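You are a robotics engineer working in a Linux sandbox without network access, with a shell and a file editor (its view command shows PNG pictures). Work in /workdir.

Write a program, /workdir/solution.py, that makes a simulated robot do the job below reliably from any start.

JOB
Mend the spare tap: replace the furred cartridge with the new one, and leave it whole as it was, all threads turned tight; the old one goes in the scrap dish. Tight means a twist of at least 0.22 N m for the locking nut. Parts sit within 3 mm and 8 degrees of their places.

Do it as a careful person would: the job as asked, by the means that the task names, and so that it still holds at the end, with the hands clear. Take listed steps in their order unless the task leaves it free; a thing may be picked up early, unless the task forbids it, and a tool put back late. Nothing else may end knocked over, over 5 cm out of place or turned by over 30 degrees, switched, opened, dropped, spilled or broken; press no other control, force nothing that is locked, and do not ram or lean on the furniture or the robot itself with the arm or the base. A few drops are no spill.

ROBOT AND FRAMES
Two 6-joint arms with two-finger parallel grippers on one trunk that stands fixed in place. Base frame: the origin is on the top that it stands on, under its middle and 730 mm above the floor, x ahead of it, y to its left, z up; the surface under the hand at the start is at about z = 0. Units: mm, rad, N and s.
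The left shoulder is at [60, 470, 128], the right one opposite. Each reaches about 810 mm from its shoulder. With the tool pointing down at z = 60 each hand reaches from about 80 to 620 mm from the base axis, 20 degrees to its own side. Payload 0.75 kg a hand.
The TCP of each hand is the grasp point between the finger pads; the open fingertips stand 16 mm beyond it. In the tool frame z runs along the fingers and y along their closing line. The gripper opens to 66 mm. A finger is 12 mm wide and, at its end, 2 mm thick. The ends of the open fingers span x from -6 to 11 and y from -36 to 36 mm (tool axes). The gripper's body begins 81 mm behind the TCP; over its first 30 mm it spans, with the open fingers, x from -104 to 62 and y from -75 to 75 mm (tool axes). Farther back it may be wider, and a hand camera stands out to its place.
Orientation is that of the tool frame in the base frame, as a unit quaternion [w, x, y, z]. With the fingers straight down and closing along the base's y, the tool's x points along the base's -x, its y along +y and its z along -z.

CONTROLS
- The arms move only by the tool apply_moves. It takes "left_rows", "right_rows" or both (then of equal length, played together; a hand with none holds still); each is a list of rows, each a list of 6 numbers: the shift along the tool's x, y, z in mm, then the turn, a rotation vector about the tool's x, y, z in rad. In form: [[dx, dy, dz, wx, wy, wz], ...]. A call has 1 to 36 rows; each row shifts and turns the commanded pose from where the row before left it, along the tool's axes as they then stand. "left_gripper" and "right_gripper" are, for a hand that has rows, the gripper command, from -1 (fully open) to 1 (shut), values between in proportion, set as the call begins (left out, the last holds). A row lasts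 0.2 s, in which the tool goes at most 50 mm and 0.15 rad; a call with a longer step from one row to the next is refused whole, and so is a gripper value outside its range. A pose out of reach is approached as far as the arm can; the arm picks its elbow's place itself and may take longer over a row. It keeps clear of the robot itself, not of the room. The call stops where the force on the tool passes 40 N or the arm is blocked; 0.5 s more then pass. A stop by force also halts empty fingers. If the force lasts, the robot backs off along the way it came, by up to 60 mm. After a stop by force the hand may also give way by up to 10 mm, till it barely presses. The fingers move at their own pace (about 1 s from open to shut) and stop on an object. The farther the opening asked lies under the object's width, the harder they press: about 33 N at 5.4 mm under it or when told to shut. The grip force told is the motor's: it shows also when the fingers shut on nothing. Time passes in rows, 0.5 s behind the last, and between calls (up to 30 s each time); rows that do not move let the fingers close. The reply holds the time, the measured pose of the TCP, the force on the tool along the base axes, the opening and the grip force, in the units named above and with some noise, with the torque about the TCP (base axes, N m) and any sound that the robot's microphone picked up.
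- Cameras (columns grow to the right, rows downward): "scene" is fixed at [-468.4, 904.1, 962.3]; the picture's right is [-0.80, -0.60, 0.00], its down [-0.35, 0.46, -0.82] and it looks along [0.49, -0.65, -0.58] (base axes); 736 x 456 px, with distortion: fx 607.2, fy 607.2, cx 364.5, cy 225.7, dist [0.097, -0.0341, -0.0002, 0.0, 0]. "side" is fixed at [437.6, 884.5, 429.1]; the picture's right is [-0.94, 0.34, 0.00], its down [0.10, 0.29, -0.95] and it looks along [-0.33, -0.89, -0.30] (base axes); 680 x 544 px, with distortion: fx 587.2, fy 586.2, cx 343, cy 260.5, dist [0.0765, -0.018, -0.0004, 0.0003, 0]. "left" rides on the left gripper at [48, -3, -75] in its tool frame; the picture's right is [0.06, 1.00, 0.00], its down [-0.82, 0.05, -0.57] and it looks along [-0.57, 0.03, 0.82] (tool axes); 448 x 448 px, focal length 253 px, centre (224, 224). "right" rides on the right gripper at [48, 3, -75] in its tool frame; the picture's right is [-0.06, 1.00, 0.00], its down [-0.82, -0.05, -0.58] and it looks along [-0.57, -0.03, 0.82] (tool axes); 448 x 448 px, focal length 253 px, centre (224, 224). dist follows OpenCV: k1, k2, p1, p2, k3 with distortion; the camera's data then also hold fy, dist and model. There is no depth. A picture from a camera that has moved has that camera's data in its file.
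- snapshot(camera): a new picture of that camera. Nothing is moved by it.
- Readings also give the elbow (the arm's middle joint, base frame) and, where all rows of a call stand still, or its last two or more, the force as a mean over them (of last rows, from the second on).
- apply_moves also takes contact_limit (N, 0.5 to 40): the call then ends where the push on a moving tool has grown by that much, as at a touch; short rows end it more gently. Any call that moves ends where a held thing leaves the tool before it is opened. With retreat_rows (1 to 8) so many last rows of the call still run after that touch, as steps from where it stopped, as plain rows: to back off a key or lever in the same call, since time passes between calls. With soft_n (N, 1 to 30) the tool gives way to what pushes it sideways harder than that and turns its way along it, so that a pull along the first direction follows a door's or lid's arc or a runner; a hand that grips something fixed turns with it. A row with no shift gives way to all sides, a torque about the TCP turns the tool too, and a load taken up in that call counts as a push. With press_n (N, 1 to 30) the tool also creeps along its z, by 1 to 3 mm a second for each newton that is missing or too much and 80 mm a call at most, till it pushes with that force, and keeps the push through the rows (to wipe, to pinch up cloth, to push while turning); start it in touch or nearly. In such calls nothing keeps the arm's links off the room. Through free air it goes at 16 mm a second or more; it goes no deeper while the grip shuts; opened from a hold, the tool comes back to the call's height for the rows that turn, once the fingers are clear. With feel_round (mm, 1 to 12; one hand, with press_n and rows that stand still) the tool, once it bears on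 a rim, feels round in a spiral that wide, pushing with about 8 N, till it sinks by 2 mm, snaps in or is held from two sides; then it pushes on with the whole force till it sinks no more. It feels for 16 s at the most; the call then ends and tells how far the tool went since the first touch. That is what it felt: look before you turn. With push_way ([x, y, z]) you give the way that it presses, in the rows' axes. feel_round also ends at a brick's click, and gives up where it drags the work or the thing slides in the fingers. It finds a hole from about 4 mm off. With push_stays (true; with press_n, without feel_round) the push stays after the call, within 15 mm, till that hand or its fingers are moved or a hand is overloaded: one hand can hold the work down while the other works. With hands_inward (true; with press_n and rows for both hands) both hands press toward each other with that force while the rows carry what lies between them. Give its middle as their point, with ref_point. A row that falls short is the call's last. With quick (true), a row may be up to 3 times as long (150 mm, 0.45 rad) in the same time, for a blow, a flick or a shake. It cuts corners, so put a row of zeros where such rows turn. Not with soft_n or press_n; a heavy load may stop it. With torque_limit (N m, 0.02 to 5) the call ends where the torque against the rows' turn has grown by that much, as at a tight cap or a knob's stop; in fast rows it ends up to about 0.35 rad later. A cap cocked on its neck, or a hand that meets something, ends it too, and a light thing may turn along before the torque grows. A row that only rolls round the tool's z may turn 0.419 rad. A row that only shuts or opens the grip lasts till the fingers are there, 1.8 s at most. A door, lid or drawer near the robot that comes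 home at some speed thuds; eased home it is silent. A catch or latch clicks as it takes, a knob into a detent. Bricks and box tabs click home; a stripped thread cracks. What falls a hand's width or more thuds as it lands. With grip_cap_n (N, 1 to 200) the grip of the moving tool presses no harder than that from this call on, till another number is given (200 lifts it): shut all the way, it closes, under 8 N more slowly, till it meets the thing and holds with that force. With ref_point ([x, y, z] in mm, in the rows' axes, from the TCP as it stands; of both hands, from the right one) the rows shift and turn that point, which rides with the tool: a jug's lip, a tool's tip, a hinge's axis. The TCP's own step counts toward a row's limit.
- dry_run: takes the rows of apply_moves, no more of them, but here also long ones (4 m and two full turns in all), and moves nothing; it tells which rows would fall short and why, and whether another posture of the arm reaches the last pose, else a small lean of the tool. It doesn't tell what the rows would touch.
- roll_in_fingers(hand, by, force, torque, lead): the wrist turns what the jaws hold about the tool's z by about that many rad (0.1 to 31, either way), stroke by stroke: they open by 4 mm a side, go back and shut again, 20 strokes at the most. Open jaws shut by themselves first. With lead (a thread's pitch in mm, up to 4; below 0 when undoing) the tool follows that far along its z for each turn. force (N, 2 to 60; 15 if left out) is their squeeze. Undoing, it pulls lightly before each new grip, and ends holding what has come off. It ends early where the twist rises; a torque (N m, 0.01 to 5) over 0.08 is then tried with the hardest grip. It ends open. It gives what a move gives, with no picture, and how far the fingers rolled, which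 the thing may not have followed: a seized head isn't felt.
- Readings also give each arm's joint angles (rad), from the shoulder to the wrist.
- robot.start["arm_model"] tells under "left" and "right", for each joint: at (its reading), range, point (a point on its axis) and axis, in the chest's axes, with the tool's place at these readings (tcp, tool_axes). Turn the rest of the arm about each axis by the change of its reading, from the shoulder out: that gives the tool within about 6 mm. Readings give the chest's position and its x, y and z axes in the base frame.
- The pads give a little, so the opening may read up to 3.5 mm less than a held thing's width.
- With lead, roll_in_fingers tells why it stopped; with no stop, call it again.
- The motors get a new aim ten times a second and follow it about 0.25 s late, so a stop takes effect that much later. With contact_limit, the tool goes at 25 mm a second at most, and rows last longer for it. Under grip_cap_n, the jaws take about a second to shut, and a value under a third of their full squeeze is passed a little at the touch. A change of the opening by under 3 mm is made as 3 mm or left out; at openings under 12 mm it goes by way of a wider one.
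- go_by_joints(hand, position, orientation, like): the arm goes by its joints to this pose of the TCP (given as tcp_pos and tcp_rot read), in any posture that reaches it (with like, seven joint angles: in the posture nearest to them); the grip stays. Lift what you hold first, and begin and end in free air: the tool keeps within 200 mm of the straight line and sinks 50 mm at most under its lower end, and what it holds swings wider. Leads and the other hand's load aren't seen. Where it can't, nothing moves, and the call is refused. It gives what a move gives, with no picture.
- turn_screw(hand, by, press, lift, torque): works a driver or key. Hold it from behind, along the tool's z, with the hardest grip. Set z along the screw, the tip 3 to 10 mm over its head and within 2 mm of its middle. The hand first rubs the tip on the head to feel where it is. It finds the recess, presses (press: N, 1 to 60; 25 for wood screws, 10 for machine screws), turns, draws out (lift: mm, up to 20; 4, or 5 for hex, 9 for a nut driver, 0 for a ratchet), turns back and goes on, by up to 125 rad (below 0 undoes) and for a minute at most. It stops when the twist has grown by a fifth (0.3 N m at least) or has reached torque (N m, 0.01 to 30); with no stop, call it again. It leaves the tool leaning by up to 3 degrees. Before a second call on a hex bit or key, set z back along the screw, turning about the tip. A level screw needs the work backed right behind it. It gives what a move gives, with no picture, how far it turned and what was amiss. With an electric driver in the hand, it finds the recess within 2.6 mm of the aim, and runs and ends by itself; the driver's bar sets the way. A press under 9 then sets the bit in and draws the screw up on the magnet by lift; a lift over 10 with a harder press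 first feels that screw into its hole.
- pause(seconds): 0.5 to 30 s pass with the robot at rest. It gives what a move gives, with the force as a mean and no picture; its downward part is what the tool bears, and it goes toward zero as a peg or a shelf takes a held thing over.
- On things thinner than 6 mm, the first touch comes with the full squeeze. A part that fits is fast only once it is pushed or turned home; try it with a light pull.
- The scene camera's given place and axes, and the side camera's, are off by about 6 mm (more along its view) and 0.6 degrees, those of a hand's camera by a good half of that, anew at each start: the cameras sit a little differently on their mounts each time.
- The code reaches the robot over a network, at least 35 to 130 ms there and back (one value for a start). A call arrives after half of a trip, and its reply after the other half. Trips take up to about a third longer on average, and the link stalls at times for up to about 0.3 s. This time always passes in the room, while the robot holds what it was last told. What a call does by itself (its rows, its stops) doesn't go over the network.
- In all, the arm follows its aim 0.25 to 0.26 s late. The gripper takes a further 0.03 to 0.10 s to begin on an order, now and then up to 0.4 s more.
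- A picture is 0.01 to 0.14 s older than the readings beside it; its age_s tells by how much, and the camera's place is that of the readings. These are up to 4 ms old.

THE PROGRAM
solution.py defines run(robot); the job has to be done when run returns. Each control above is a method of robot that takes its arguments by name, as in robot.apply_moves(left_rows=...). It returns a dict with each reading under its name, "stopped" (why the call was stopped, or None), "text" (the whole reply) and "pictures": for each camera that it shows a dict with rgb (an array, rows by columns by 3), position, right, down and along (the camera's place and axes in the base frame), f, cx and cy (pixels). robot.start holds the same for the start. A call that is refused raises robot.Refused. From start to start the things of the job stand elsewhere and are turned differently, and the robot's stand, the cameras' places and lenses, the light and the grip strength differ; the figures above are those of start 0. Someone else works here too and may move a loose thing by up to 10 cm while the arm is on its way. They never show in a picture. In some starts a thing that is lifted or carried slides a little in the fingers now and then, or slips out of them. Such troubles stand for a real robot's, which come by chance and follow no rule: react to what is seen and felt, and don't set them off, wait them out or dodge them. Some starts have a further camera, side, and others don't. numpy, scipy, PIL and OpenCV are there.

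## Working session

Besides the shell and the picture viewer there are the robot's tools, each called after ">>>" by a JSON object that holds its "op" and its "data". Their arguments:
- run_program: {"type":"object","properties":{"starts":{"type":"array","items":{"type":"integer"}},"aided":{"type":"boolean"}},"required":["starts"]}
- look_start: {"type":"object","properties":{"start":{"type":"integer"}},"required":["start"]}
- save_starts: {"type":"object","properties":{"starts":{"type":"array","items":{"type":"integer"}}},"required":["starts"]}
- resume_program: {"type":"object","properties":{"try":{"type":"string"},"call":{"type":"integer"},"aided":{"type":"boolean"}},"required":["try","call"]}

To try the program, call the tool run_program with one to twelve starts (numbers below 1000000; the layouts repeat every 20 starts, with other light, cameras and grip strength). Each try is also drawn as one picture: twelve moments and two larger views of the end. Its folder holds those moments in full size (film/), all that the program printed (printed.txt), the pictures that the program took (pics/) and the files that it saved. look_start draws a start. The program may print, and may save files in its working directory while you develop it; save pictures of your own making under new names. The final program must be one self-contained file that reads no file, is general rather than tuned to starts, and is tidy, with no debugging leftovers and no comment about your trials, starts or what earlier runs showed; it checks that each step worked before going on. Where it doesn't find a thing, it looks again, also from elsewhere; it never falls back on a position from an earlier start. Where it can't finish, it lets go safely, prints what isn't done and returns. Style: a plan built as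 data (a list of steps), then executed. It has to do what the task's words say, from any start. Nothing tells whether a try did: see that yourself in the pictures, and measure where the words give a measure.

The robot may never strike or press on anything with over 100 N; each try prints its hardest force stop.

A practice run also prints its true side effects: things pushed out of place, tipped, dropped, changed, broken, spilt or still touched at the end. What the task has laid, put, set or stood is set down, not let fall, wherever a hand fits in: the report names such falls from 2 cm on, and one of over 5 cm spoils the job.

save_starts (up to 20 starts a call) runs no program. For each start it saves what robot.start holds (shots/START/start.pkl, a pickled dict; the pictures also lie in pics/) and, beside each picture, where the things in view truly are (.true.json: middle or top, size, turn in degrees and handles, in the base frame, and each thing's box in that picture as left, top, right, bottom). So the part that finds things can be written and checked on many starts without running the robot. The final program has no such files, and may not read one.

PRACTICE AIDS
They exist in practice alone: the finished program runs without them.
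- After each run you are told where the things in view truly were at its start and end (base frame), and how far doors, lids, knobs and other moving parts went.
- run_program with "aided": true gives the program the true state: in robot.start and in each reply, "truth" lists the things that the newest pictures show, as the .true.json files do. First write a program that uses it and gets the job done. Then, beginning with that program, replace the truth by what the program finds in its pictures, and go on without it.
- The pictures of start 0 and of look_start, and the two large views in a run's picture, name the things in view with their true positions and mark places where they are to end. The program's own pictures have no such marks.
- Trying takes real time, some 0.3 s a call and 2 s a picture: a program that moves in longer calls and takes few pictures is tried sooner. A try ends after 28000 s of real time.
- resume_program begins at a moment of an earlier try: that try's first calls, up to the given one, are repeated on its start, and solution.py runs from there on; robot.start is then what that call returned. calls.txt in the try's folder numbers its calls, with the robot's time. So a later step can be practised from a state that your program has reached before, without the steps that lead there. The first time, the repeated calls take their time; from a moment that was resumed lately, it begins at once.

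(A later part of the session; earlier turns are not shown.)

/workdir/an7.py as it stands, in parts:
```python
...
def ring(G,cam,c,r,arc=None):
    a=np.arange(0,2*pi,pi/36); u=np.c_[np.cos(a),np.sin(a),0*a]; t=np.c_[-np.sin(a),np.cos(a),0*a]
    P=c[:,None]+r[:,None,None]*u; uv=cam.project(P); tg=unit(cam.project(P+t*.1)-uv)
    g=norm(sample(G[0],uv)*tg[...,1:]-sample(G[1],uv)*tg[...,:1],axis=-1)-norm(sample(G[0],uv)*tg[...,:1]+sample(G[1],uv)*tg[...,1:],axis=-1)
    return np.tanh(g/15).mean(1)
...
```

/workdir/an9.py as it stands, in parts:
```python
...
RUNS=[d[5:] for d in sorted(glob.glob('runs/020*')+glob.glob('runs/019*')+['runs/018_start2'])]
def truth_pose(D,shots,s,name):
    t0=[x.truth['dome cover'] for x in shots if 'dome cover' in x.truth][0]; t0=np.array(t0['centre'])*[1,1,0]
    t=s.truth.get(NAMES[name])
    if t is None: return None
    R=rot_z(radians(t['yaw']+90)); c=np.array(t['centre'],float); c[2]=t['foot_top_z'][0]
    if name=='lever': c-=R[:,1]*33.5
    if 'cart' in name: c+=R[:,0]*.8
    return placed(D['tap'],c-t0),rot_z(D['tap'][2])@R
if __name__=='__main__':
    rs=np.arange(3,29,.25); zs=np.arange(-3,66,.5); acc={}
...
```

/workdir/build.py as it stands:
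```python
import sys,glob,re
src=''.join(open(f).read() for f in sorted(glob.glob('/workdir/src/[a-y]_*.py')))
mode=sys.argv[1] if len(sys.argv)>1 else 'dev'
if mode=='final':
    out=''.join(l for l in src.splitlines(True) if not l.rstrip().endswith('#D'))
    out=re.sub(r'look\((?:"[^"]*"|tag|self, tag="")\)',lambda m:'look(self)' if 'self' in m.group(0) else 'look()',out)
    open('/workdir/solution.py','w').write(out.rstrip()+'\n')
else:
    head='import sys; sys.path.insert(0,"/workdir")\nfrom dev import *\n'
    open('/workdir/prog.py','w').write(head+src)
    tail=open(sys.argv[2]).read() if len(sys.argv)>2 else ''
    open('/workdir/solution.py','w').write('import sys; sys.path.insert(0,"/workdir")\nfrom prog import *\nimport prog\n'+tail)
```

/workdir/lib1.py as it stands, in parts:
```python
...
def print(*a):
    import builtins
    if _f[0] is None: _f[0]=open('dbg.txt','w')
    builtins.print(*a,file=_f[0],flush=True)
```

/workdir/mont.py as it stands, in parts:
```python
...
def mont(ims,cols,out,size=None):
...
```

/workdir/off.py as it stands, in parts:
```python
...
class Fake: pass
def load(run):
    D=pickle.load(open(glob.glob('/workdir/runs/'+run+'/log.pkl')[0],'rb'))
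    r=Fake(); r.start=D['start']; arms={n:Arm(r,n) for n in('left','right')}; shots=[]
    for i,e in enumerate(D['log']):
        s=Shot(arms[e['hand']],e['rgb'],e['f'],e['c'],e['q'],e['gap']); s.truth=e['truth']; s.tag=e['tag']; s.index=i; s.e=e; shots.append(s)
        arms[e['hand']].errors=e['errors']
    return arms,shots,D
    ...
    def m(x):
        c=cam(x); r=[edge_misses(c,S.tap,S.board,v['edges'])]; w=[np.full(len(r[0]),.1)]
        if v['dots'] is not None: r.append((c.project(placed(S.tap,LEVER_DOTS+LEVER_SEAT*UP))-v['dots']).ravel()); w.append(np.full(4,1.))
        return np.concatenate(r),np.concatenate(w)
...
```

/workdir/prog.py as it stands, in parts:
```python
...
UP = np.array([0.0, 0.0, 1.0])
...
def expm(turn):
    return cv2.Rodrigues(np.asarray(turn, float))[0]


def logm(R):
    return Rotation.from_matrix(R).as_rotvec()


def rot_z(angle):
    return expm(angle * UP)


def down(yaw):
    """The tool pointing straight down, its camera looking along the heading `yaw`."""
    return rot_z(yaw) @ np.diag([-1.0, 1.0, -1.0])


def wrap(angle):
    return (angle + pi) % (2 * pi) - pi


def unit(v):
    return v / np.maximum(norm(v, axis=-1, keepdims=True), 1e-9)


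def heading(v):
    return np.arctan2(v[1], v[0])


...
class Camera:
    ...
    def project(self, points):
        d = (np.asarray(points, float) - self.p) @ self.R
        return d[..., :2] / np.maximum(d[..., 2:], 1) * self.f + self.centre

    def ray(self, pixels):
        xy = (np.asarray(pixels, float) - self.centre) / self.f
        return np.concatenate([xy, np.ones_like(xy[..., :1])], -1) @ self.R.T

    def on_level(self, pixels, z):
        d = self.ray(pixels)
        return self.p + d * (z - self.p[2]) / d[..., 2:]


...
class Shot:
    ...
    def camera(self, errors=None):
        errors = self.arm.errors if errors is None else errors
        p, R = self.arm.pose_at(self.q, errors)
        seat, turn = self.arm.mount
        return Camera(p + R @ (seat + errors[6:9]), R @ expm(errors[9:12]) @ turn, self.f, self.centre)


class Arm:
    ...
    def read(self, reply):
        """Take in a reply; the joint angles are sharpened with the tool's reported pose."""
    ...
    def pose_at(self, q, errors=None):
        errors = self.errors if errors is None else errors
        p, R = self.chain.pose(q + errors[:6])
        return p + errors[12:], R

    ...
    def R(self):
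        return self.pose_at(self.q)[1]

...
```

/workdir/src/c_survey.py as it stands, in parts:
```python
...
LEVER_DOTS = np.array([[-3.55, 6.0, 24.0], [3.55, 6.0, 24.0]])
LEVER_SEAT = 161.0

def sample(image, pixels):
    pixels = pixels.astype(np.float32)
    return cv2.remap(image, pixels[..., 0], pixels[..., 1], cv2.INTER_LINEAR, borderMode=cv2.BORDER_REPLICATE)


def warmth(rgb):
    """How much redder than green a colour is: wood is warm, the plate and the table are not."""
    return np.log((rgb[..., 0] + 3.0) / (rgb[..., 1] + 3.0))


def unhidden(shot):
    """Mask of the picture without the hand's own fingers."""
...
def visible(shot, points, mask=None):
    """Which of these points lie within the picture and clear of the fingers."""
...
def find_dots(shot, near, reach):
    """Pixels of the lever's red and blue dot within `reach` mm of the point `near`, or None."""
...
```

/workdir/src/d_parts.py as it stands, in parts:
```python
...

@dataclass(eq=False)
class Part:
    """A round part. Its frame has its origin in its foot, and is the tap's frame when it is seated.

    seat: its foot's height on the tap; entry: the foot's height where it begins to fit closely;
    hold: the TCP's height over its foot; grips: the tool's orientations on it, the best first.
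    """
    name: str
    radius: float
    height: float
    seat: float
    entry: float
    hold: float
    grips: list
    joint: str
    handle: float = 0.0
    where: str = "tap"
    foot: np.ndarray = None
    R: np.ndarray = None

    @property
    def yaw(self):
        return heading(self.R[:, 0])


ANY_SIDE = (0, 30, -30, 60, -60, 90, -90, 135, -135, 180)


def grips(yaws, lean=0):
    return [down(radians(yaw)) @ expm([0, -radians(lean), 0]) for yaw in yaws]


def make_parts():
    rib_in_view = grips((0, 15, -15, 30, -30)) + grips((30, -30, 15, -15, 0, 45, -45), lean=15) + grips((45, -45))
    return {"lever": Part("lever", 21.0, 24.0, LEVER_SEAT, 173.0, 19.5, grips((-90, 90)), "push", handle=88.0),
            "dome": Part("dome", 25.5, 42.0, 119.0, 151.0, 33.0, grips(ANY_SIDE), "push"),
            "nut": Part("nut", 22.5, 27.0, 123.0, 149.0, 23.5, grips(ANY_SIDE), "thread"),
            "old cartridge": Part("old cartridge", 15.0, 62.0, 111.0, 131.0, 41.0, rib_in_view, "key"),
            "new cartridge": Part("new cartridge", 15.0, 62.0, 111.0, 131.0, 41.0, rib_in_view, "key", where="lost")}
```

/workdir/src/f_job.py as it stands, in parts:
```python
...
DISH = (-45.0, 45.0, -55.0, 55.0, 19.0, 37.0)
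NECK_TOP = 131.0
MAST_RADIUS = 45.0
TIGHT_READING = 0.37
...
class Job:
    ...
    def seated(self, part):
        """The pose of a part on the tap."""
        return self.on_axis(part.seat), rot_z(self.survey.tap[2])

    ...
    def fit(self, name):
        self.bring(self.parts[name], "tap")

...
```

View /workdir/v/a.png

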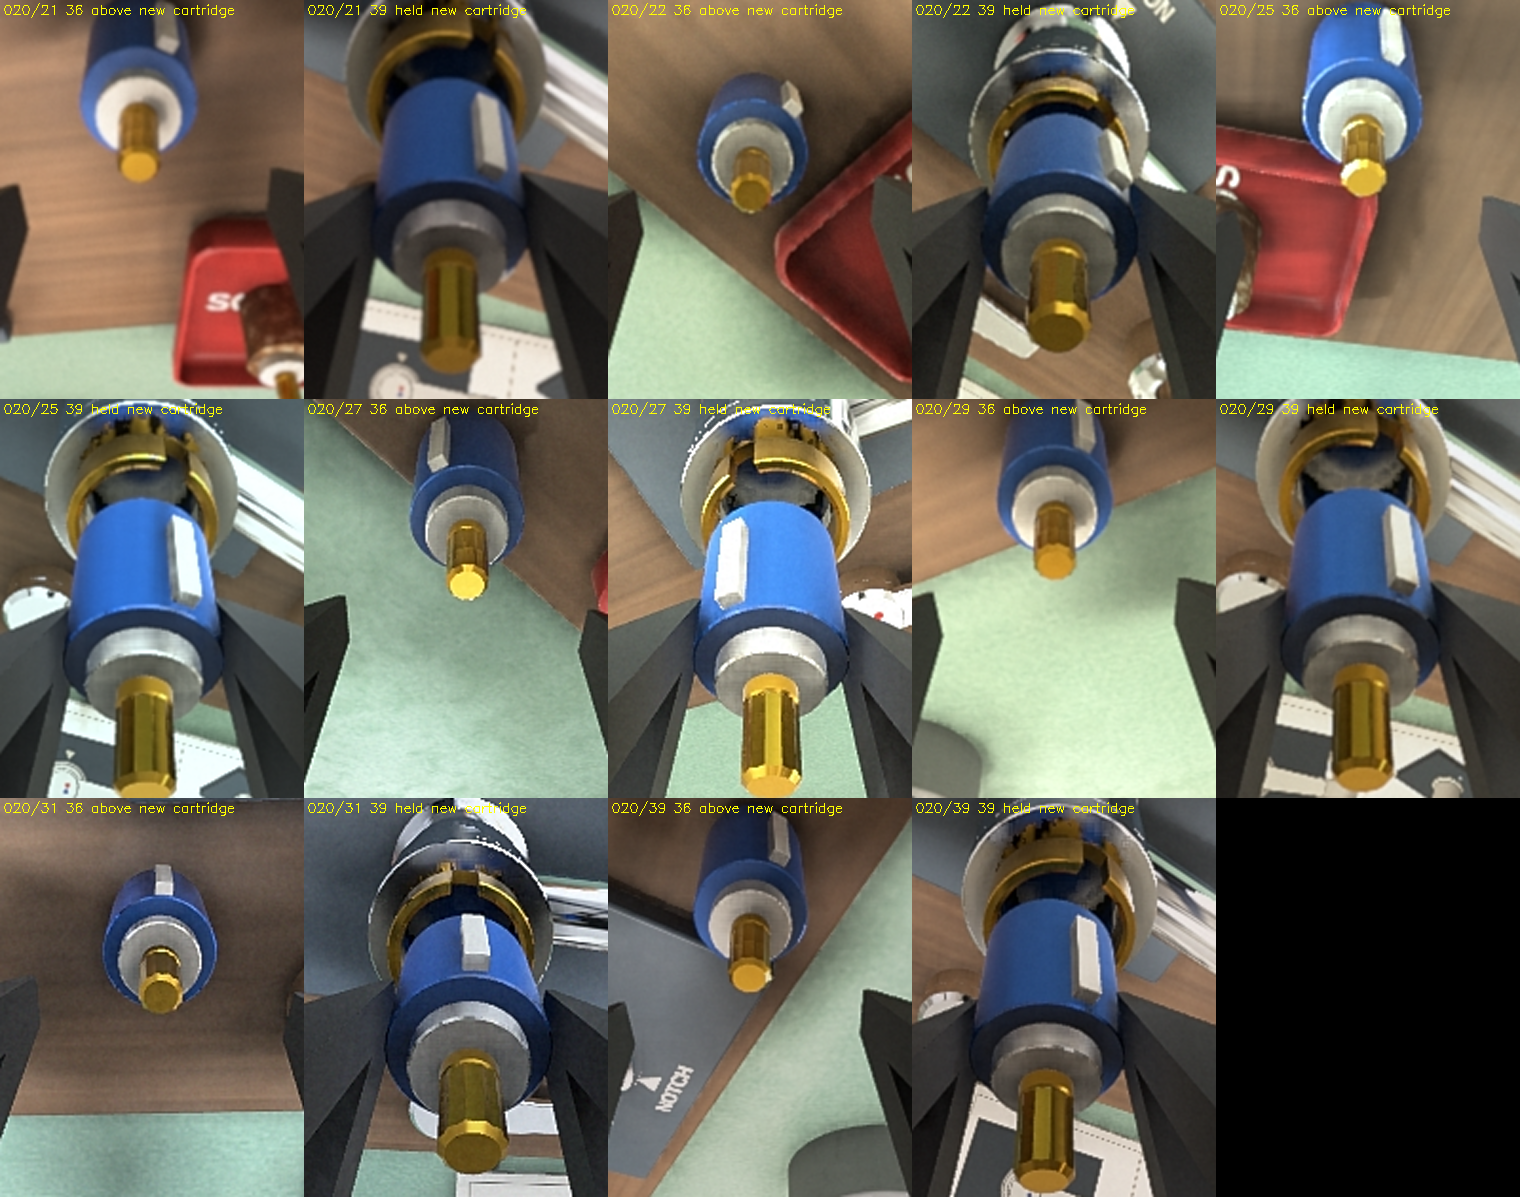

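```bash
cd /workdir && python3 - <<'EOF'
s=open('src/d_parts.py').read()
a=s.index('@dataclass(eq=False)\nclass Part')
s=s[:a]+'''@dataclass(eq=False)
class Part:
    """A round part. Its frame has its origin in its foot, and is the tap's frame when it is seated.

    seat: its foot's height on the tap; entry: the foot's height where it begins to fit closely;
    hold: the TCP's height over its foot; grips: the tool's orientations on it, the best first;
    rings: its round edges, as `outline` takes them; face: radius, height and colour of a plain ring.
    """
    name: str
    radius: float
    height: float
    seat: float
    entry: float
    hold: float
    joint: str
    grips: list
    rings: list
    face: tuple
    handle: float = 0.0
    where: str = "tap"
    foot: np.ndarray = None
    R: np.ndarray = None

    @property
    def yaw(self):
        return heading(self.R[:, 0])


ANY_SIDE = (0, 30, -30, 60, -60, 90, -90, 135, -135, 180)
NECK_RINGS = [(18.5, 131.5, 180), (15.5, 131.0, 180), (25.0, 120.0, 110)]
NECK_TOP = 131.0
RIB = [(-x, y, z) for x in (14.8, 17.5) for y in (-2.0, 2.0) for z in (14.0, 33.0)]


def grips(yaws, lean=0):
    return [down(radians(yaw)) @ expm([0, -radians(lean), 0]) for yaw in yaws]


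def cartridge(name, colour, where):
    rib_in_view = grips((30, -30, 15, -15, 0, 45, -45), lean=15) + grips((0, 15, -15, 30, -30, 45, -45))
    rings = [(3.75, 62, 180), (4.75, 60.5, 180), (4.6, 42, 90), (10.75, 41.5, 140), (11, 37.5, 100), (14.75, 37, 130),
             (15, 0, 80)]
    return Part(name, 15.0, 62.0, 111.0, 131.0, 41.0, "key", rib_in_view, rings, (13, 37, colour), where=where)


def make_parts():
    parts = [Part("lever", 21.0, 24.0, LEVER_SEAT, 173.0, 19.5, "push", grips((-90, 90)),
                  [(18.5, 24.5, 180), (21.3, 20.7, 180)], (13, 24.5, "grey"), handle=88.0),
             Part("dome", 25.5, 42.0, 119.0, 151.0, 33.0, "push", grips((0, 90, -90, 180, 45, -45, 135, -135)),
                  [(24.5, 37.5, 180), (12, 41.7, 180), (26.2, 33, 90), (26, 0, 70)], (18, 40, "grey")),
             Part("nut", 22.5, 27.0, 123.0, 149.0, 23.5, "thread", grips(ANY_SIDE),
                  [(22.75, 26.5, 180), (11.5, 26.2, 180), (22.7, 0, 70)], (17, 26.5, "brass")),
             cartridge("old cartridge", "brown", "tap"), cartridge("new cartridge", "blue", "lost")]
    return {part.name: part for part in parts}


'''
open('src/d_parts.py','w').write(s)
s=open('src/f_job.py').read()
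s=s.replace("NECK_TOP = 131.0\n","")
open('src/f_job.py','w').write(s)
EOF
cat > src/e_sight.py <<'EOF'
# ---------------------------------------------------------------- seeing the parts

def lattice(*axes):
    return np.stack(np.meshgrid(*axes, indexing="ij"), -1).reshape(-1, len(axes))


def span(reach, step):
    return np.arange(-int(reach / step), int(reach / step) + 1) * step


def is_colour(rgb, colour):
    red, blue = warmth(rgb), warmth(rgb[..., ::-1])
    return {"grey": (abs(red) < 0.2) & (abs(blue) < 0.25), "brass": blue < -0.7, "blue": blue - red > 0.5,
            "brown": red > 0.08}[colour]


def outline(rings, toward):
    """Points and tangents of rings (radius, height, degrees that show on each side of the heading `toward`)."""
    radius, height, angle = np.array([(r, z, a) for r, z, arc in rings for a in span(arc - 1, 18 / np.sqrt(r))]).T
    cos, sin = np.cos(radians(angle) + toward), np.sin(radians(angle) + toward)
    return np.c_[radius * cos, radius * sin, height], np.c_[-sin, cos, 0 * sin]


class Sight:
    """Finds round parts in a picture by laying their rings on its edges."""

    def __init__(self, shot):
        self.shot, self.camera = shot, shot.camera()
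        self.rgb = shot.rgb.astype(np.float32)
        gy, gx = np.gradient(cv2.GaussianBlur(np.log(self.rgb + 25), (0, 0), 0.9), axis=(0, 1))
        crest = cv2.dilate((gx * gx + gy * gy).sum(-1), np.ones((5, 5), np.uint8))
        # An edge is a vector at twice its normal's angle, of length 1 on the crest of a clear one.
        self.edges = np.dstack([(gx * gx - gy * gy).sum(-1), (2 * gx * gy).sum(-1)])
        self.edges *= (unhidden(shot) / (crest + 0.035 ** 2))[..., None]

    def match(self, points, tangents, blur=0.0):
        """How well each row of points lies on edges: about 0.1 by chance, over 0.3 on a part."""
        edges = cv2.GaussianBlur(self.edges, (0, 0), blur) if blur else self.edges
        pixels = self.camera.project(points)
        tx, ty = np.moveaxis(unit(self.camera.project(points + tangents) - pixels), -1, 0)
        a, b = np.moveaxis(sample(edges, pixels, cv2.BORDER_CONSTANT), -1, 0)
        return np.mean(a * (ty * ty - tx * tx) - b * 2 * tx * ty, -1)

    def settle(self, rings, foot, reach, pivot=None, axis=UP):
        """The best fit (score, foot, tilt) of rings near `foot`.

        reach: how far to seek along x, y and z, and how far to tilt about `axis` through `pivot`.
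        """
        points, tangents = outline(rings, heading(self.camera.p - foot))
        pivot = foot if pivot is None else pivot
        pixel = norm(foot + rings[0][1] * UP - self.camera.p) / self.camera.f
        steps, reach = np.array([3 * pixel, 3 * pixel, 5 * pixel, radians(4)]), np.array(reach, float)
        trials = lattice(*[span(r, step) for r, step in zip(reach, steps)])
        for blur, shrink in ((2.0, 0.5), (1.0, 0.25), (0, 0.12), (0, 0.06), (0, 0)):
            tilts = Rotation.from_rotvec(trials[:, 3:] * axis).as_matrix().transpose(0, 2, 1)
            scores = self.match(pivot + (foot - pivot + trials[:, None, :3] + points) @ tilts, tangents @ tilts, blur)
            best = trials[np.argmax(scores - trials[:, 3] ** 2)]
            trials = best + lattice(*[span(2 * (r > 0), 1) * step * shrink for r, step in zip(reach, steps)])
        tilt = expm(best[3] * axis)
        return scores.max(), pivot + tilt @ (foot - pivot + best[:3]), tilt

    def colour_share(self, part, feet):
        radius, height, colour = part.face
        points = feet[..., None, :] + outline([(radius, height, 180)], 0)[0][::4]
        return is_colour(sample(self.rgb, self.camera.project(points).reshape(-1, points.shape[-2], 2)), colour).mean(-1)

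    def search(self, part, feet):
        """The best fit (score, foot) of a part that stands on one of these places."""
        feet = feet[visible(self.shot, feet + part.face[1] * UP)]
        feet = feet[self.colour_share(part, feet) > 0.4] if len(feet) else feet
        if not len(feet):
            return 0.0, None
        points, tangents = outline([ring for ring in part.rings if ring[2] > 120], 0)
        scores = self.match(feet[:, None] + points[::2], tangents[::2], 1.2)
        fits = []
        for _ in range(3):
            foot = feet[scores.argmax()]
            fits.append(self.settle(part.rings, foot, (3, 3, 0, 0))[:2])
            scores[norm(feet - foot, axis=1) < 6] = -1
        return max(fits, key=lambda fit: fit[0])

    def patch(self, points):
        """Mask of the pixels that a convex body covers."""
        mask = np.zeros(self.rgb.shape[:2], np.uint8)
        corners = cv2.convexHull(np.round(self.camera.project(points) * 16).astype(np.int32))
        return cv2.fillConvexPoly(mask, corners, 1, shift=4) > 0

    def rib_turn(self, foot, R):
        """How far the new cartridge is turned from R, if its white rib faces the camera; else None."""
        def cylinder(radius, low, high):
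            return self.patch(foot + outline([(radius, low, 180), (radius, high, 180)], 0)[0] @ R.T)

        wall = cylinder(14.5, 1, 37) & ~cylinder(12, 37, 43) & (unhidden(self.shot) > 0)
        blue = warmth(self.rgb[..., ::-1]) - warmth(self.rgb)
        white = np.clip(2 - 4 * blue / max(np.median(blue[wall]), 0.5), -1, 1)
        turns = heading((foot - self.camera.p) @ R) + radians(span(75, 1))
        ribs = [self.patch(foot + RIB @ (R @ rot_z(turn)).T) & wall for turn in turns]
        scores = gaussian_filter1d([white[rib].sum() for rib in ribs], 2.0, mode="nearest")
        best = scores.argmax()
        dbg("rib", best - 75, scores[best].round(), ribs[best].sum())  #D
        self.rib = (scores[best], ribs[best].sum(), best - 75)  #D
        return wrap(turns[best]) if scores[best] > max(0.35 * ribs[best].sum(), 10) and 5 < best < 145 else None

    def lever_turn(self, foot, R):
        """How far the lever is turned from R, by its dots; None if they do not show."""
        middle = foot + R @ LEVER_DOTS.mean(0)
        dots = find_dots(self.shot, middle, 18)
        if dots is None:
            return None
        rays = self.camera.ray(dots)
        red, blue = rays * ((middle - self.camera.p) @ R[:, 2] / (rays @ R[:, 2]))[:, None]
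        return heading((blue - red) @ R)


EOF
python3 - <<'EOF'
s=open('/workdir/src/c_survey.py').read()
s=s.replace('''def sample(image, pixels):
    pixels = pixels.astype(np.float32)
    return cv2.remap(image, pixels[..., 0], pixels[..., 1], cv2.INTER_LINEAR, borderMode=cv2.BORDER_REPLICATE)''','''def sample(image, pixels, border=cv2.BORDER_REPLICATE):
    pixels = pixels.astype(np.float32)
    return cv2.remap(image, pixels[..., 0], pixels[..., 1], cv2.INTER_LINEAR, borderMode=border)''')
open('/workdir/src/c_survey.py','w').write(s)
EOF
cat > an10.py <<'EOF'
from an9 import *
parts=make_parts(); res={}
t0=time.time()
for run in RUNS:
    arms,shots,D=load(run)
    for s in shots:
        k,_,name=s.tag.partition(' ')
        if k not in('above','left','held','entry','gripped') or name not in parts: continue
        tp=truth_pose(D,shots,s,name)
        if tp is None: continue
        part=parts[name]; S=Sight(s); p,R=s.arm.pose_at(s.q)
        if k in('above','left'):
            sc,foot,tilt=S.settle(part.rings,tp[0]+[3.3,-4.2,0],(10,10,0,0)); key=(name,'stand')
        else:
            sc,foot,tilt=S.settle(part.rings,p-(part.hold+3)*UP,(4,4,10,radians(9)),p,R[:,1]); key=(name,k)
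        turn=None
        if name=='lever': turn=S.lever_turn(foot,tilt@tp[1])
        if name=='new cartridge': turn=S.rib_turn(foot,tilt@tp[1])
        h=rot_z(heading(-R[:,0])); e=(foot-tp[0])@h; sh=S.colour_share(part,foot)[0]
        row=np.r_[sc,sh,e,np.degrees(logm(tilt)@R[:,1]),np.nan if turn is None else np.degrees(turn)]
        res.setdefault(key,[]).append(row)
        if sc<.25 or sh<.5 or norm(e)>3.2 or (name in('lever','new cartridge') and (turn is None or abs(turn)>.05)): print('  odd',run,s.index,s.tag,np.round(row,2).tolist(),getattr(S,'rib',''))
np.set_printoptions(precision=2)
for k,v in sorted(res.items()):
    v=np.array(v); print(k,len(v),'min',v[:,:2].min(0),'mean',np.nanmean(v,0),'sd',np.nanstd(v,0)[2:])
print(time.time()-t0)
EOF
python3 build.py dev t_full.py; python3 an10.py 2>&1 | grep -v Warn
```

```text
  v=np.array(v); print(k,len(v),'min',v[:,:2].min(0),'mean',np.nanmean(v,0),'sd',np.nanstd(v,0)[2:])
  var = nanvar(a, axis=axis, dtype=dtype, out=out, ddof=ddof,
  odd 018_start2 54 entry lever [0.32, 1.0, 2.7, 0.2, -2.94, -1.52, 0.22] 
  odd 019_start1 28 gripped nut [0.39, 1.0, 3.08, 0.56, -1.2, -1.52, nan] 
  odd 019_start10 18 gripped lever [0.3, 1.0, 4.38, 0.39, -2.9, -3.28, 0.64] 
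  odd 019_start10 23 gripped dome [0.24, 0.91, -0.27, -0.28, 0.85, 0.76, nan] 
  odd 019_start10 56 gripped lever [0.35, 1.0, 3.54, -1.1, -2.59, -3.76, 0.09] 
  odd 019_start10 57 held lever [0.29, 1.0, 6.94, -0.15, -2.96, -6.04, 0.52] 
  odd 019_start10 58 entry lever [0.29, 1.0, 7.01, 0.31, -3.28, -6.24, 0.29] 
  odd 019_start7 18 gripped lever [0.29, 1.0, 4.69, 0.5, -2.83, -3.76, -0.08] 
  odd 020_start21 19 held lever [0.26, 1.0, 3.93, 0.91, -3.28, -3.0, 0.39] 
  odd 020_start21 38 gripped new cartridge [0.4, 0.22, 3.26, 0.59, -0.35, -1.24, 0.14] (np.float32(531.76587), np.int64(546), np.int64(-27))
  odd 020_start21 39 held new cartridge [0.4, 0.0, 0.73, 0.13, 1.95, -1.0, -0.19] (np.float32(524.156), np.int64(550), np.int64(-27))
  odd 020_start21 40 entry new cartridge [0.38, 0.06, 0.6, -0.12, 1.14, -1.0, 0.22] (np.float32(520.4068), np.int64(543), np.int64(-27))
  odd 020_start21 57 held lever [0.27, 1.0, 6.07, -0.11, -4.56, -4.76, -0.5] 
  odd 020_start21 58 entry lever [0.25, 1.0, 2.92, 0.35, -3.03, -2.0, -0.8] 
  odd 020_start22 18 gripped lever [0.25, 0.94, 4.06, -0.63, -2.63, -3.0, 0.4] 
  odd 020_start22 36 above new cartridge [0.45, 0.72, 0.28, -0.19, 0.0, 0.0, 10.94] (np.float32(110.009415), np.int64(116), np.int64(-28))
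  odd 020_start22 38 gripped new cartridge [0.42, 0.56, 1.24, -1.22, 0.05, -0.24, 3.48] (np.float32(224.15817), np.int64(248), np.int64(-37))
  odd 020_start22 40 entry new cartridge [0.44, 0.67, -0.18, -0.2, -0.12, 0.0, 3.69] (np.float32(234.56442), np.int64(257), np.int64(-37))
  odd 020_start22 41 left new cartridge [0.5, 0.72, 0.36, -1.17, 0.0, 0.0, 5.51] (np.float32(96.31603), np.int64(103), np.int64(-34))
  odd 020_start25 39 held new cartridge [0.35, 0.28, 1.56, -0.88, 1.14, -1.48, -0.64] (np.float32(538.7618), np.int64(590), np.int64(-27))
  odd 020_start25 40 entry new cartridge [0.34, 0.28, 0.63, -0.58, 0.82, -1.24, -0.83] (np.float32(534.90375), np.int64(587), np.int64(-27))
  odd 020_start27 18 gripped lever [0.28, 1.0, 3.1, 0.28, -2.62, -2.76, 0.07] 
  odd 020_start27 23 gripped dome [0.25, 1.0, 0.69, -0.43, -0.13, 0.0, nan] 
  odd 020_start27 38 gripped new cartridge [0.3, 0.0, 1.37, 0.36, 1.24, -1.0, 0.61] (np.float32(508.7533), np.int64(551), np.int64(26))
  odd 020_start27 39 held new cartridge [0.35, 0.11, 0.95, 0.68, 1.8, -1.76, 1.28] (np.float32(503.8386), np.int64(549), np.int64(27))
  odd 020_start27 40 entry new cartridge [0.36, 0.17, 1.42, -0.08, 1.17, -1.76, -0.18] (np.float32(502.9789), np.int64(552), np.int64(26))
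  odd 020_start27 56 gripped lever [0.27, 1.0, 2.09, -0.16, -2.52, -1.76, -0.17] 
  odd 020_start27 57 held lever [0.25, 1.0, 1.89, 0.27, -2.5, -1.24, 0.02] 
  odd 020_start27 58 entry lever [0.24, 1.0, 2.18, -0.16, -1.47, -1.24, -0.07] 
  odd 020_start29 18 gripped lever [0.27, 1.0, 4.48, -0.45, -3.26, -3.28, -0.11] 
  odd 020_start29 23 gripped dome [0.24, 1.0, 2.33, 0.25, -0.63, -1.52, nan] 
  odd 020_start29 38 gripped new cartridge [0.36, 0.11, 1.11, -0.61, 1.16, -0.76, -1.03] (np.float32(553.38806), np.int64(577), np.int64(-28))
  odd 020_start29 39 held new cartridge [0.34, 0.0, 0.15, -0.12, 1.22, -1.52, -0.24] (np.float32(545.76447), np.int64(577), np.int64(-27))
  odd 020_start29 40 entry new cartridge [0.34, 0.0, 0.12, 0.06, 1.45, -1.52, 0.55] (np.float32(532.47314), np.int64(576), np.int64(-26))
  odd 020_start31 42 above nut [0.17, 1.0, 0.97, -0.79, 0.0, 0.0, nan] 
  odd 020_start39 18 gripped lever [0.23, 1.0, 2.47, -0.6, -2.14, -1.48, -0.32] 
  odd 020_start39 38 gripped new cartridge [0.32, 0.17, 2.42, -0.03, 2.29, -2.24, 0.58] (np.float32(500.47772), np.int64(538), np.int64(-24))
  odd 020_start39 39 held new cartridge [0.32, 0.06, 0.81, -0.13, 2.33, -1.0, 0.89] (np.float32(487.97983), np.int64(552), np.int64(-23))
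  odd 020_start39 40 entry new cartridge [0.31, 0.11, 1.0, -0.46, 2.3, -2.24, -0.52] (np.float32(493.40463), np.int64(544), np.int64(-25))
  odd 020_start39 56 gripped lever [0.28, 1.0, 4.64, -2.24, -5.1, -4.0, 0.35] 
  odd 020_start39 57 held lever [0.24, 1.0, 1.92, -0.25, -2.29, -1.52, -0.49] 
  odd 020_start39 58 entry lever [0.25, 1.0, 2.68, -0.41, -1.96, -1.96, -0.45] 
('dome', 'entry') 8 min [0.32 1.  ] mean [0.34 1.   0.04 0.08 0.33 0.56  nan] sd [0.5  0.34 0.27 0.93  nan]
('dome', 'gripped') 18 min [0.24 0.91] mean [0.34 0.99 0.23 0.01 0.18 0.03  nan] sd [0.78 0.34 0.43 0.51  nan]
('dome', 'held') 20 min [0.33 0.95] mean [ 0.4   1.   -0.06 -0.    0.35  0.41   nan] sd [0.62 0.46 0.44 0.79  nan]
('dome', 'stand') 38 min [0.36 0.95] mean [ 0.5   1.    0.17 -0.06  0.    0.     nan] sd [0.53 0.35 0.   0.    nan]
('lever', 'entry') 6 min [0.24 1.  ] mean [ 0.28  1.    2.96  0.1  -2.29 -2.03 -0.09] sd [2.02 0.28 0.84 2.1  0.41]
('lever', 'gripped') 16 min [0.23 0.94] mean [ 0.28  1.    2.95 -0.25 -2.29 -2.14  0.09] sd [1.18 0.67 1.01 1.27 0.24]
('lever', 'held') 18 min [0.24 1.  ] mean [ 0.28  1.    2.04  0.09 -1.38 -1.38  0.1 ] sd [1.87 0.45 1.43 2.15 0.36]
('lever', 'stand') 36 min [0.28 1.  ] mean [ 0.38  1.    0.58 -0.13  0.    0.   -0.03] sd [0.8  0.49 0.   0.   0.39]
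('new cartridge', 'entry') 9 min [0.31 0.  ] mean [ 0.38  0.36  0.57 -0.18  0.95 -1.    0.39] sd [0.48 0.33 0.75 0.71 1.26]
('new cartridge', 'gripped') 8 min [0.3 0. ] mean [ 0.37  0.36  1.22 -0.5   0.89 -0.96  0.28] sd [1.12 0.72 0.76 0.65 1.42]
('new cartridge', 'held') 9 min [0.32 0.  ] mean [ 0.39  0.33  0.52 -0.19  1.4  -0.8   0.41] sd [0.53 0.54 0.52 0.68 1.13]
('new cartridge', 'stand') 17 min [0.44 0.61] mean [ 0.52  0.72  0.89 -0.31  0.    0.    0.63] sd [0.54 0.43 0.   0.   3.01]
('nut', 'entry') 8 min [0.38 1.  ] mean [0.4  1.   0.06 0.28 0.7  1.37  nan] sd [0.4  0.61 0.4  0.64  nan]
('nut', 'gripped') 18 min [0.36 0.95] mean [0.44 1.   0.25 0.19 0.39 0.67  nan] sd [1.02 0.28 0.65 0.95  nan]
('nut', 'held') 20 min [0.38 1.  ] mean [0.45 1.   0.46 0.18 0.44 0.13  nan] sd [1.   0.49 0.79 1.03  nan]
('nut', 'stand') 42 min [0.17 0.95] mean [ 0.52  1.    0.05 -0.05  0.    0.     nan] sd [0.64 0.39 0.   0.    nan]
('old cartridge', 'gripped') 8 min [0.29 0.78] mean [ 0.37  0.89 -0.56  0.01  0.54  0.69   nan] sd [0.29 0.41 0.97 0.65  nan]
('old cartridge', 'held') 9 min [0.29 0.78] mean [ 0.36  0.9  -0.06 -0.4   0.4  -0.17   nan] sd [0.61 0.79 0.66 1.01  nan]
('old cartridge', 'stand') 18 min [0.39 0.78] mean [ 0.47  0.97  0.3  -0.2   0.    0.     nan] sd [0.53 0.51 0.   0.    nan]
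30.074434995651245
```

```bash
cd /workdir && cat > an11.py <<'EOF'
from an9 import *
parts=make_parts()
def draw(s,rings,foot,tilt=np.eye(3),sc=4,half=85,extra=None):
    c=s.camera(); P,_=outline(rings,heading(c.p-foot)); px=c.project(foot+P@tilt.T); m=px.mean(0).round().astype(int)
    im=cv2.copyMakeBorder(s.rgb[...,::-1],half,half,half,half,0)[m[1]:m[1]+2*half,m[0]:m[0]+2*half]
    im=cv2.resize(im,None,fx=sc,fy=sc,interpolation=cv2.INTER_CUBIC)
    if extra is not None: px=np.r_[px,c.project(extra)]
    for u in px: cv2.circle(im,tuple(((u-m+half+.5)*sc).astype(int)),1,(0,255,0),-1)
    cv2.putText(im,f'{s.index} {s.tag}',(3,14),0,.5,(0,255,255),1)
    return im
if __name__=='__main__':
    ims=[]
    for run,i in(('020_start31',42),('019_start10',18),('019_start10',57),('020_start21',57),('020_start39',56),('020_start22',36)):
        arms,shots,D=load(run); s=shots[i]; name=s.tag.partition(' ')[2]; tp=truth_pose(D,shots,s,name)
        _,foot,_=Sight(s).settle(parts[name].rings,tp[0],(2,2,0,0))
        ims.append(draw(s,parts[name].rings,foot,sc=3,extra=foot+RIB@tp[1].T if 'new' in name else None))
    mont(ims,3,'v/a.png')
EOF
python3 an11.py
```

```text
Traceback (most recent call last):
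  File "/workdir/an11.py", line 16, in <module>
    ims.append(draw(s,parts[name].rings,foot,sc=3,extra=foot+RIB@tp[1].T if 'new' in name else None))
               ~~~~^^^^^^^^^^^^^^^^^^^^^^^^^^^^^^^^^^^^^^^^^^^^^^^^^^^^^^^^^^^^^^^^^^^^^^^^^^^^^^^^^
  File "/workdir/an11.py", line 6, in draw
    im=cv2.resize(im,None,fx=sc,fy=sc,interpolation=cv2.INTER_CUBIC)
cv2.error: OpenCV(4.12.0) /io/opencv/modules/imgproc/src/resize.cpp:4208: error: (-215:Assertion failed) !ssize.empty() in function 'resize'
```

View /workdir/v/a.png

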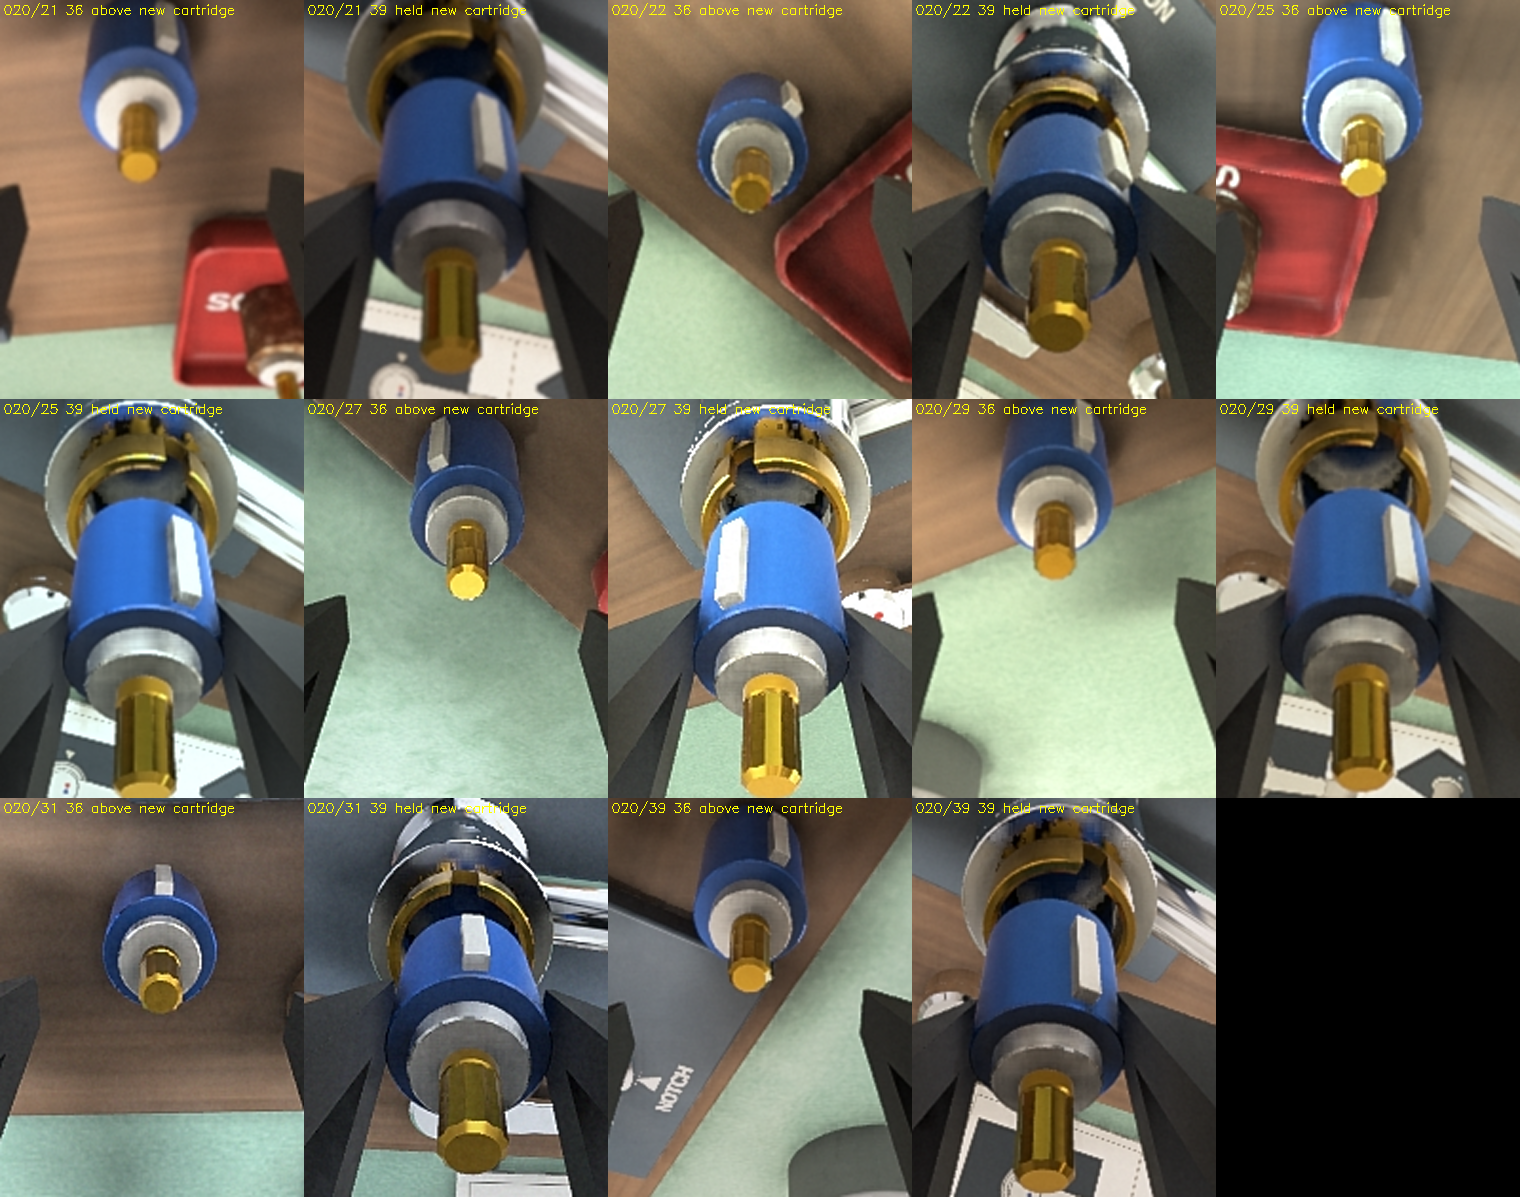

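```bash
cd /workdir && sed -n '/===== screw/,/shut/p' runs/020_start31/dbg.txt | cut -c1-150; grep -h SIGHT runs/02*/dbg.txt runs/019*/dbg.txt| grep above | awk '{gsub(/[\[\]]/," "); n=NF; x=$(n-5); y=$(n-4); if (x*x+y*y>16) print}'; sed -i "s/(('020_start31',42),/(('020_start31',43),/" an11.py; python3 an11.py
```

```text
===== screw the locking nut on tight 158 227
ease 1.0
ROUTE nut board -> tap left [-0.  0.] [136.8  42.3 123. ] -0.43802030064275954
l t 310.4 n 3 to [144.4 261.3  72. ] e [-0.6 -0.   1.6] [-0.6 -0.   0. ] F [ 1.1  0.8 -3.9] gap 63.7
SIGHT 42 above nut [-42.7 -86.7   0. ] 115.0 tilt 0
l t 315.7 n 1 to [101.8 174.6  72. ] e [ 0.5 -0.2  0.3] [-0.3  0.1 -0.1] F [-0.5 -1.6 -1.8] gap 63.7
SIGHT 43 above nut [0. 0. 0.] 115.0 tilt 0
l t 323.7 n 5 to [101.8 174.6  38.5] e [ 1.   0.5 -0.4] [ 0.1 -0.1  0.5] F [-5.4  1.7  0.8] gap 63.7
shut 43.9 p [100.8 173.9  39. ] F [-4.5  2.3 -0.8]
SIGHT 42 above nut  -42.7 -86.7   0.   115.0 tilt 0
```

View /workdir/v/a.png

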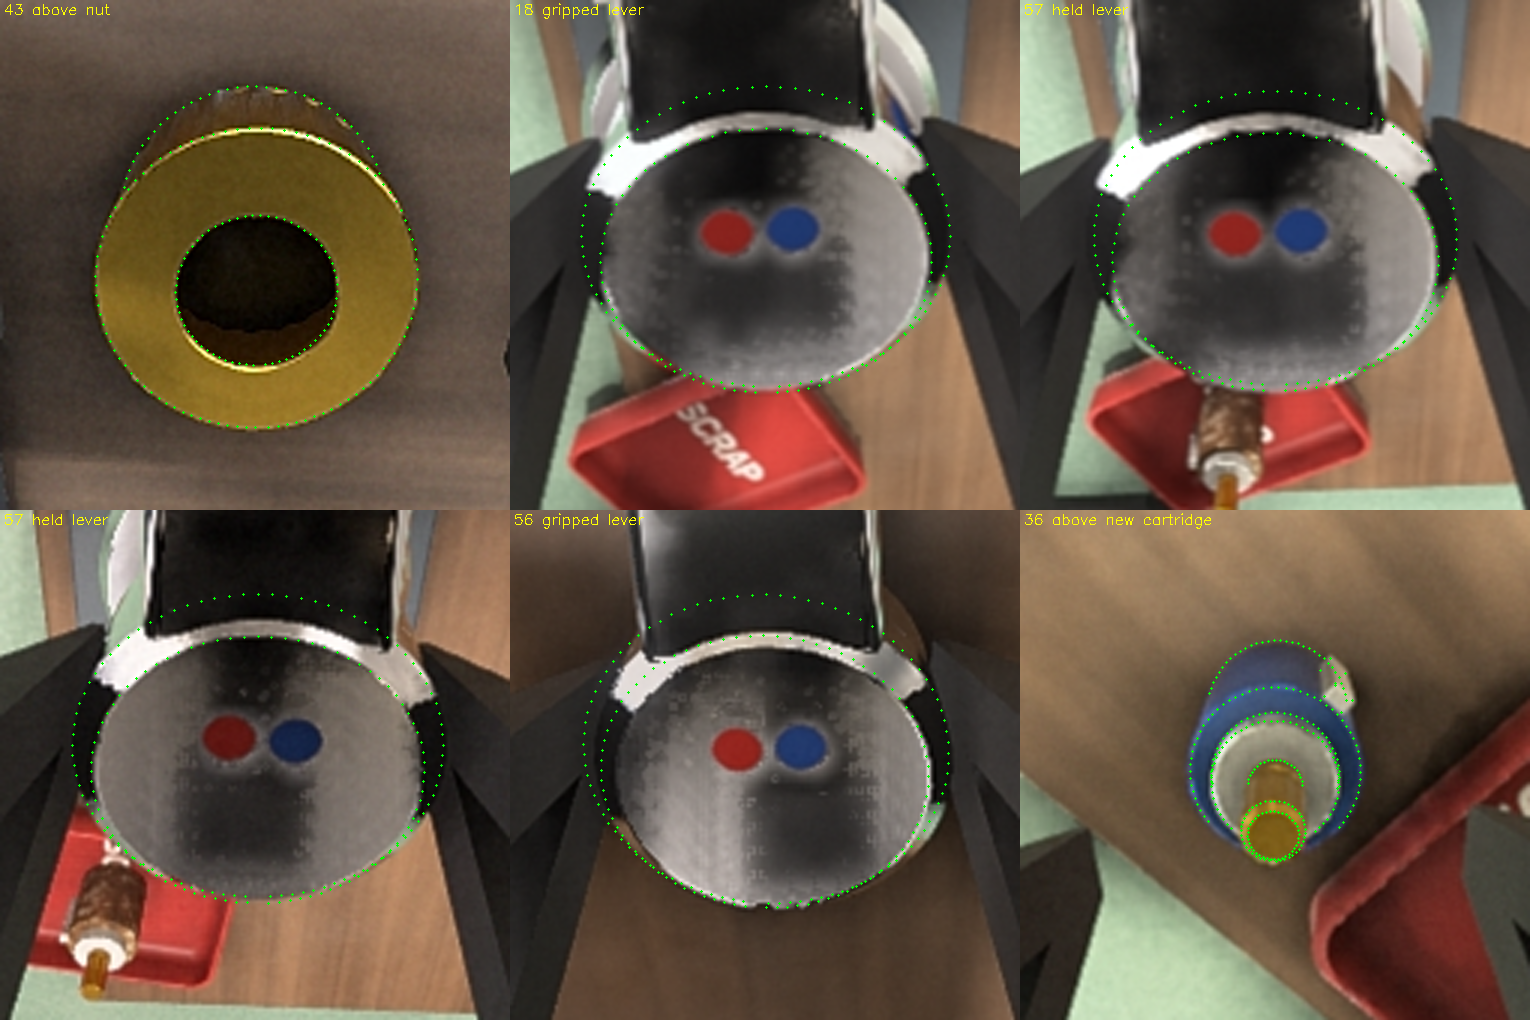

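```bash
cd /workdir; cat > an12.py <<'EOF'
from an9 import *
parts=make_parts(); res={}; ribs=[]
for run in RUNS:
    arms,shots,D=load(run)
    for s in shots:
        k,_,name=s.tag.partition(' ')
        if k not in('above','left','held','entry','gripped') or name not in('lever','new cartridge'): continue
        tp=truth_pose(D,shots,s,name)
        if tp is None: continue
        c=s.camera(); p,R=s.arm.pose_at(s.q); h=rot_z(heading(-R[:,0])); part=parts[name]
        if name=='lever':
            d=find_dots(s,tp[0]+tp[1]@LEVER_DOTS.mean(0),18)
            if d is None: print('no dots',run,s.index); continue
            rays=c.ray(d); rays/=-rays[:,2:]; depth=7.1/norm(rays[1]-rays[0]); pts=c.p+rays*depth
            foot=pts.mean(0)-rot_z(heading(pts[1]-pts[0]))@LEVER_DOTS.mean(0)
            pts=c.on_level(d,tp[0][2]+24); f2=pts.mean(0)-rot_z(heading(pts[1]-pts[0]))@LEVER_DOTS.mean(0)
            res.setdefault(k,[]).append(np.r_[(foot-tp[0])@h,(f2-tp[0])@h,depth,norm(pts[1]-pts[0])])
        else:
            S=Sight(s)
            sc,foot,tilt=S.settle(part.rings,tp[0],(3,3,0,0)) if k in('above','left') else S.settle(part.rings,p-(part.hold+3)*UP,(4,4,10,radians(9)),p,R[:,1])
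            ribs.append((S,foot,tilt@tp[1],k))
np.set_printoptions(precision=2)
for k,v in res.items(): print(k,len(v),np.mean(v,0),np.std(v,0))
for w,r,z0,z1 in((2,17.5,14,33),(2.3,17.5,14,33),(2.6,17.5,14,33),(2.3,18,14,33),(2.3,18.5,14,33),(2.3,18,13,34),(2.3,18,12,35),(2,18,13,34),(2,18.5,13,34)):
    prog.RIB=np.array([(-x,y,z) for x in(14.8,r) for y in(-w,w) for z in(z0,z1)]); T=[];sc=[]
    for S,foot,R,k in ribs:
        t=S.rib_turn(foot,R); T.append(np.degrees(t)*-np.sign(S.rib[2])); sc.append(S.rib[0])
    T=np.array(T); st=np.array([x[3] in('above','left') for x in ribs])
    print(w,r,z0,z1,'score',np.mean(sc).round(1),'stand',T[st].mean().round(2),T[st].std().round(2),abs(T[st]).max().round(1),'held',T[~st].mean().round(2),T[~st].std().round(2),abs(T[~st]).max().round(1))
EOF
python3 an12.py
```

```text
above 18 [  0.92  -0.19  -0.9    0.54  -0.21   0.   104.46   7.04] [0.39 0.43 0.78 0.43 0.42 0.   3.21 0.05]
held 18 [ 0.61 -0.14 -0.05  0.59 -0.15  0.   69.96  7.09] [0.64 0.39 1.01 0.85 0.41 0.   2.76 0.1 ]
left 18 [  0.77  -0.13  -1.12   0.29  -0.14   0.   104.08   7.02] [0.47 0.5  0.82 0.41 0.49 0.   4.1  0.06]
entry 6 [ 0.61  0.    0.08  0.69 -0.03  0.   69.83  7.11] [0.38 0.31 1.21 0.74 0.32 0.   2.43 0.12]
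gripped 16 [ 0.77 -0.2  -0.37  0.55 -0.22  0.   69.46  7.06] [0.61 0.5  0.77 0.45 0.5  0.   2.66 0.08]
2 17.5 14 33 score 329.9 stand 0.56 3.08 11.1 held 0.23 1.3 3.7
2.3 17.5 14 33 score 342.3 stand 0.67 3.34 12.1 held 0.08 1.24 3.7
2.6 17.5 14 33 score 344.0 stand 0.31 3.36 12.1 held -0.07 1.08 2.7
2.3 18 14 33 score 351.2 stand 0.91 3.21 12.1 held 0.5 1.07 3.7
2.3 18.5 14 33 score 355.7 stand 1.08 3.36 13.1 held 0.7 1.0 3.7
2.3 18 13 34 score 362.7 stand 0.85 2.98 11.1 held 0.62 1.0 3.7
2.3 18 12 35 score 356.8 stand 0.97 2.72 10.1 held 0.62 1.0 3.7
2 18 13 34 score 356.8 stand 0.85 2.95 11.1 held 0.73 1.12 3.7
2 18.5 13 34 score 364.1 stand 1.08 2.88 11.1 held 1.0 1.06 3.7
```

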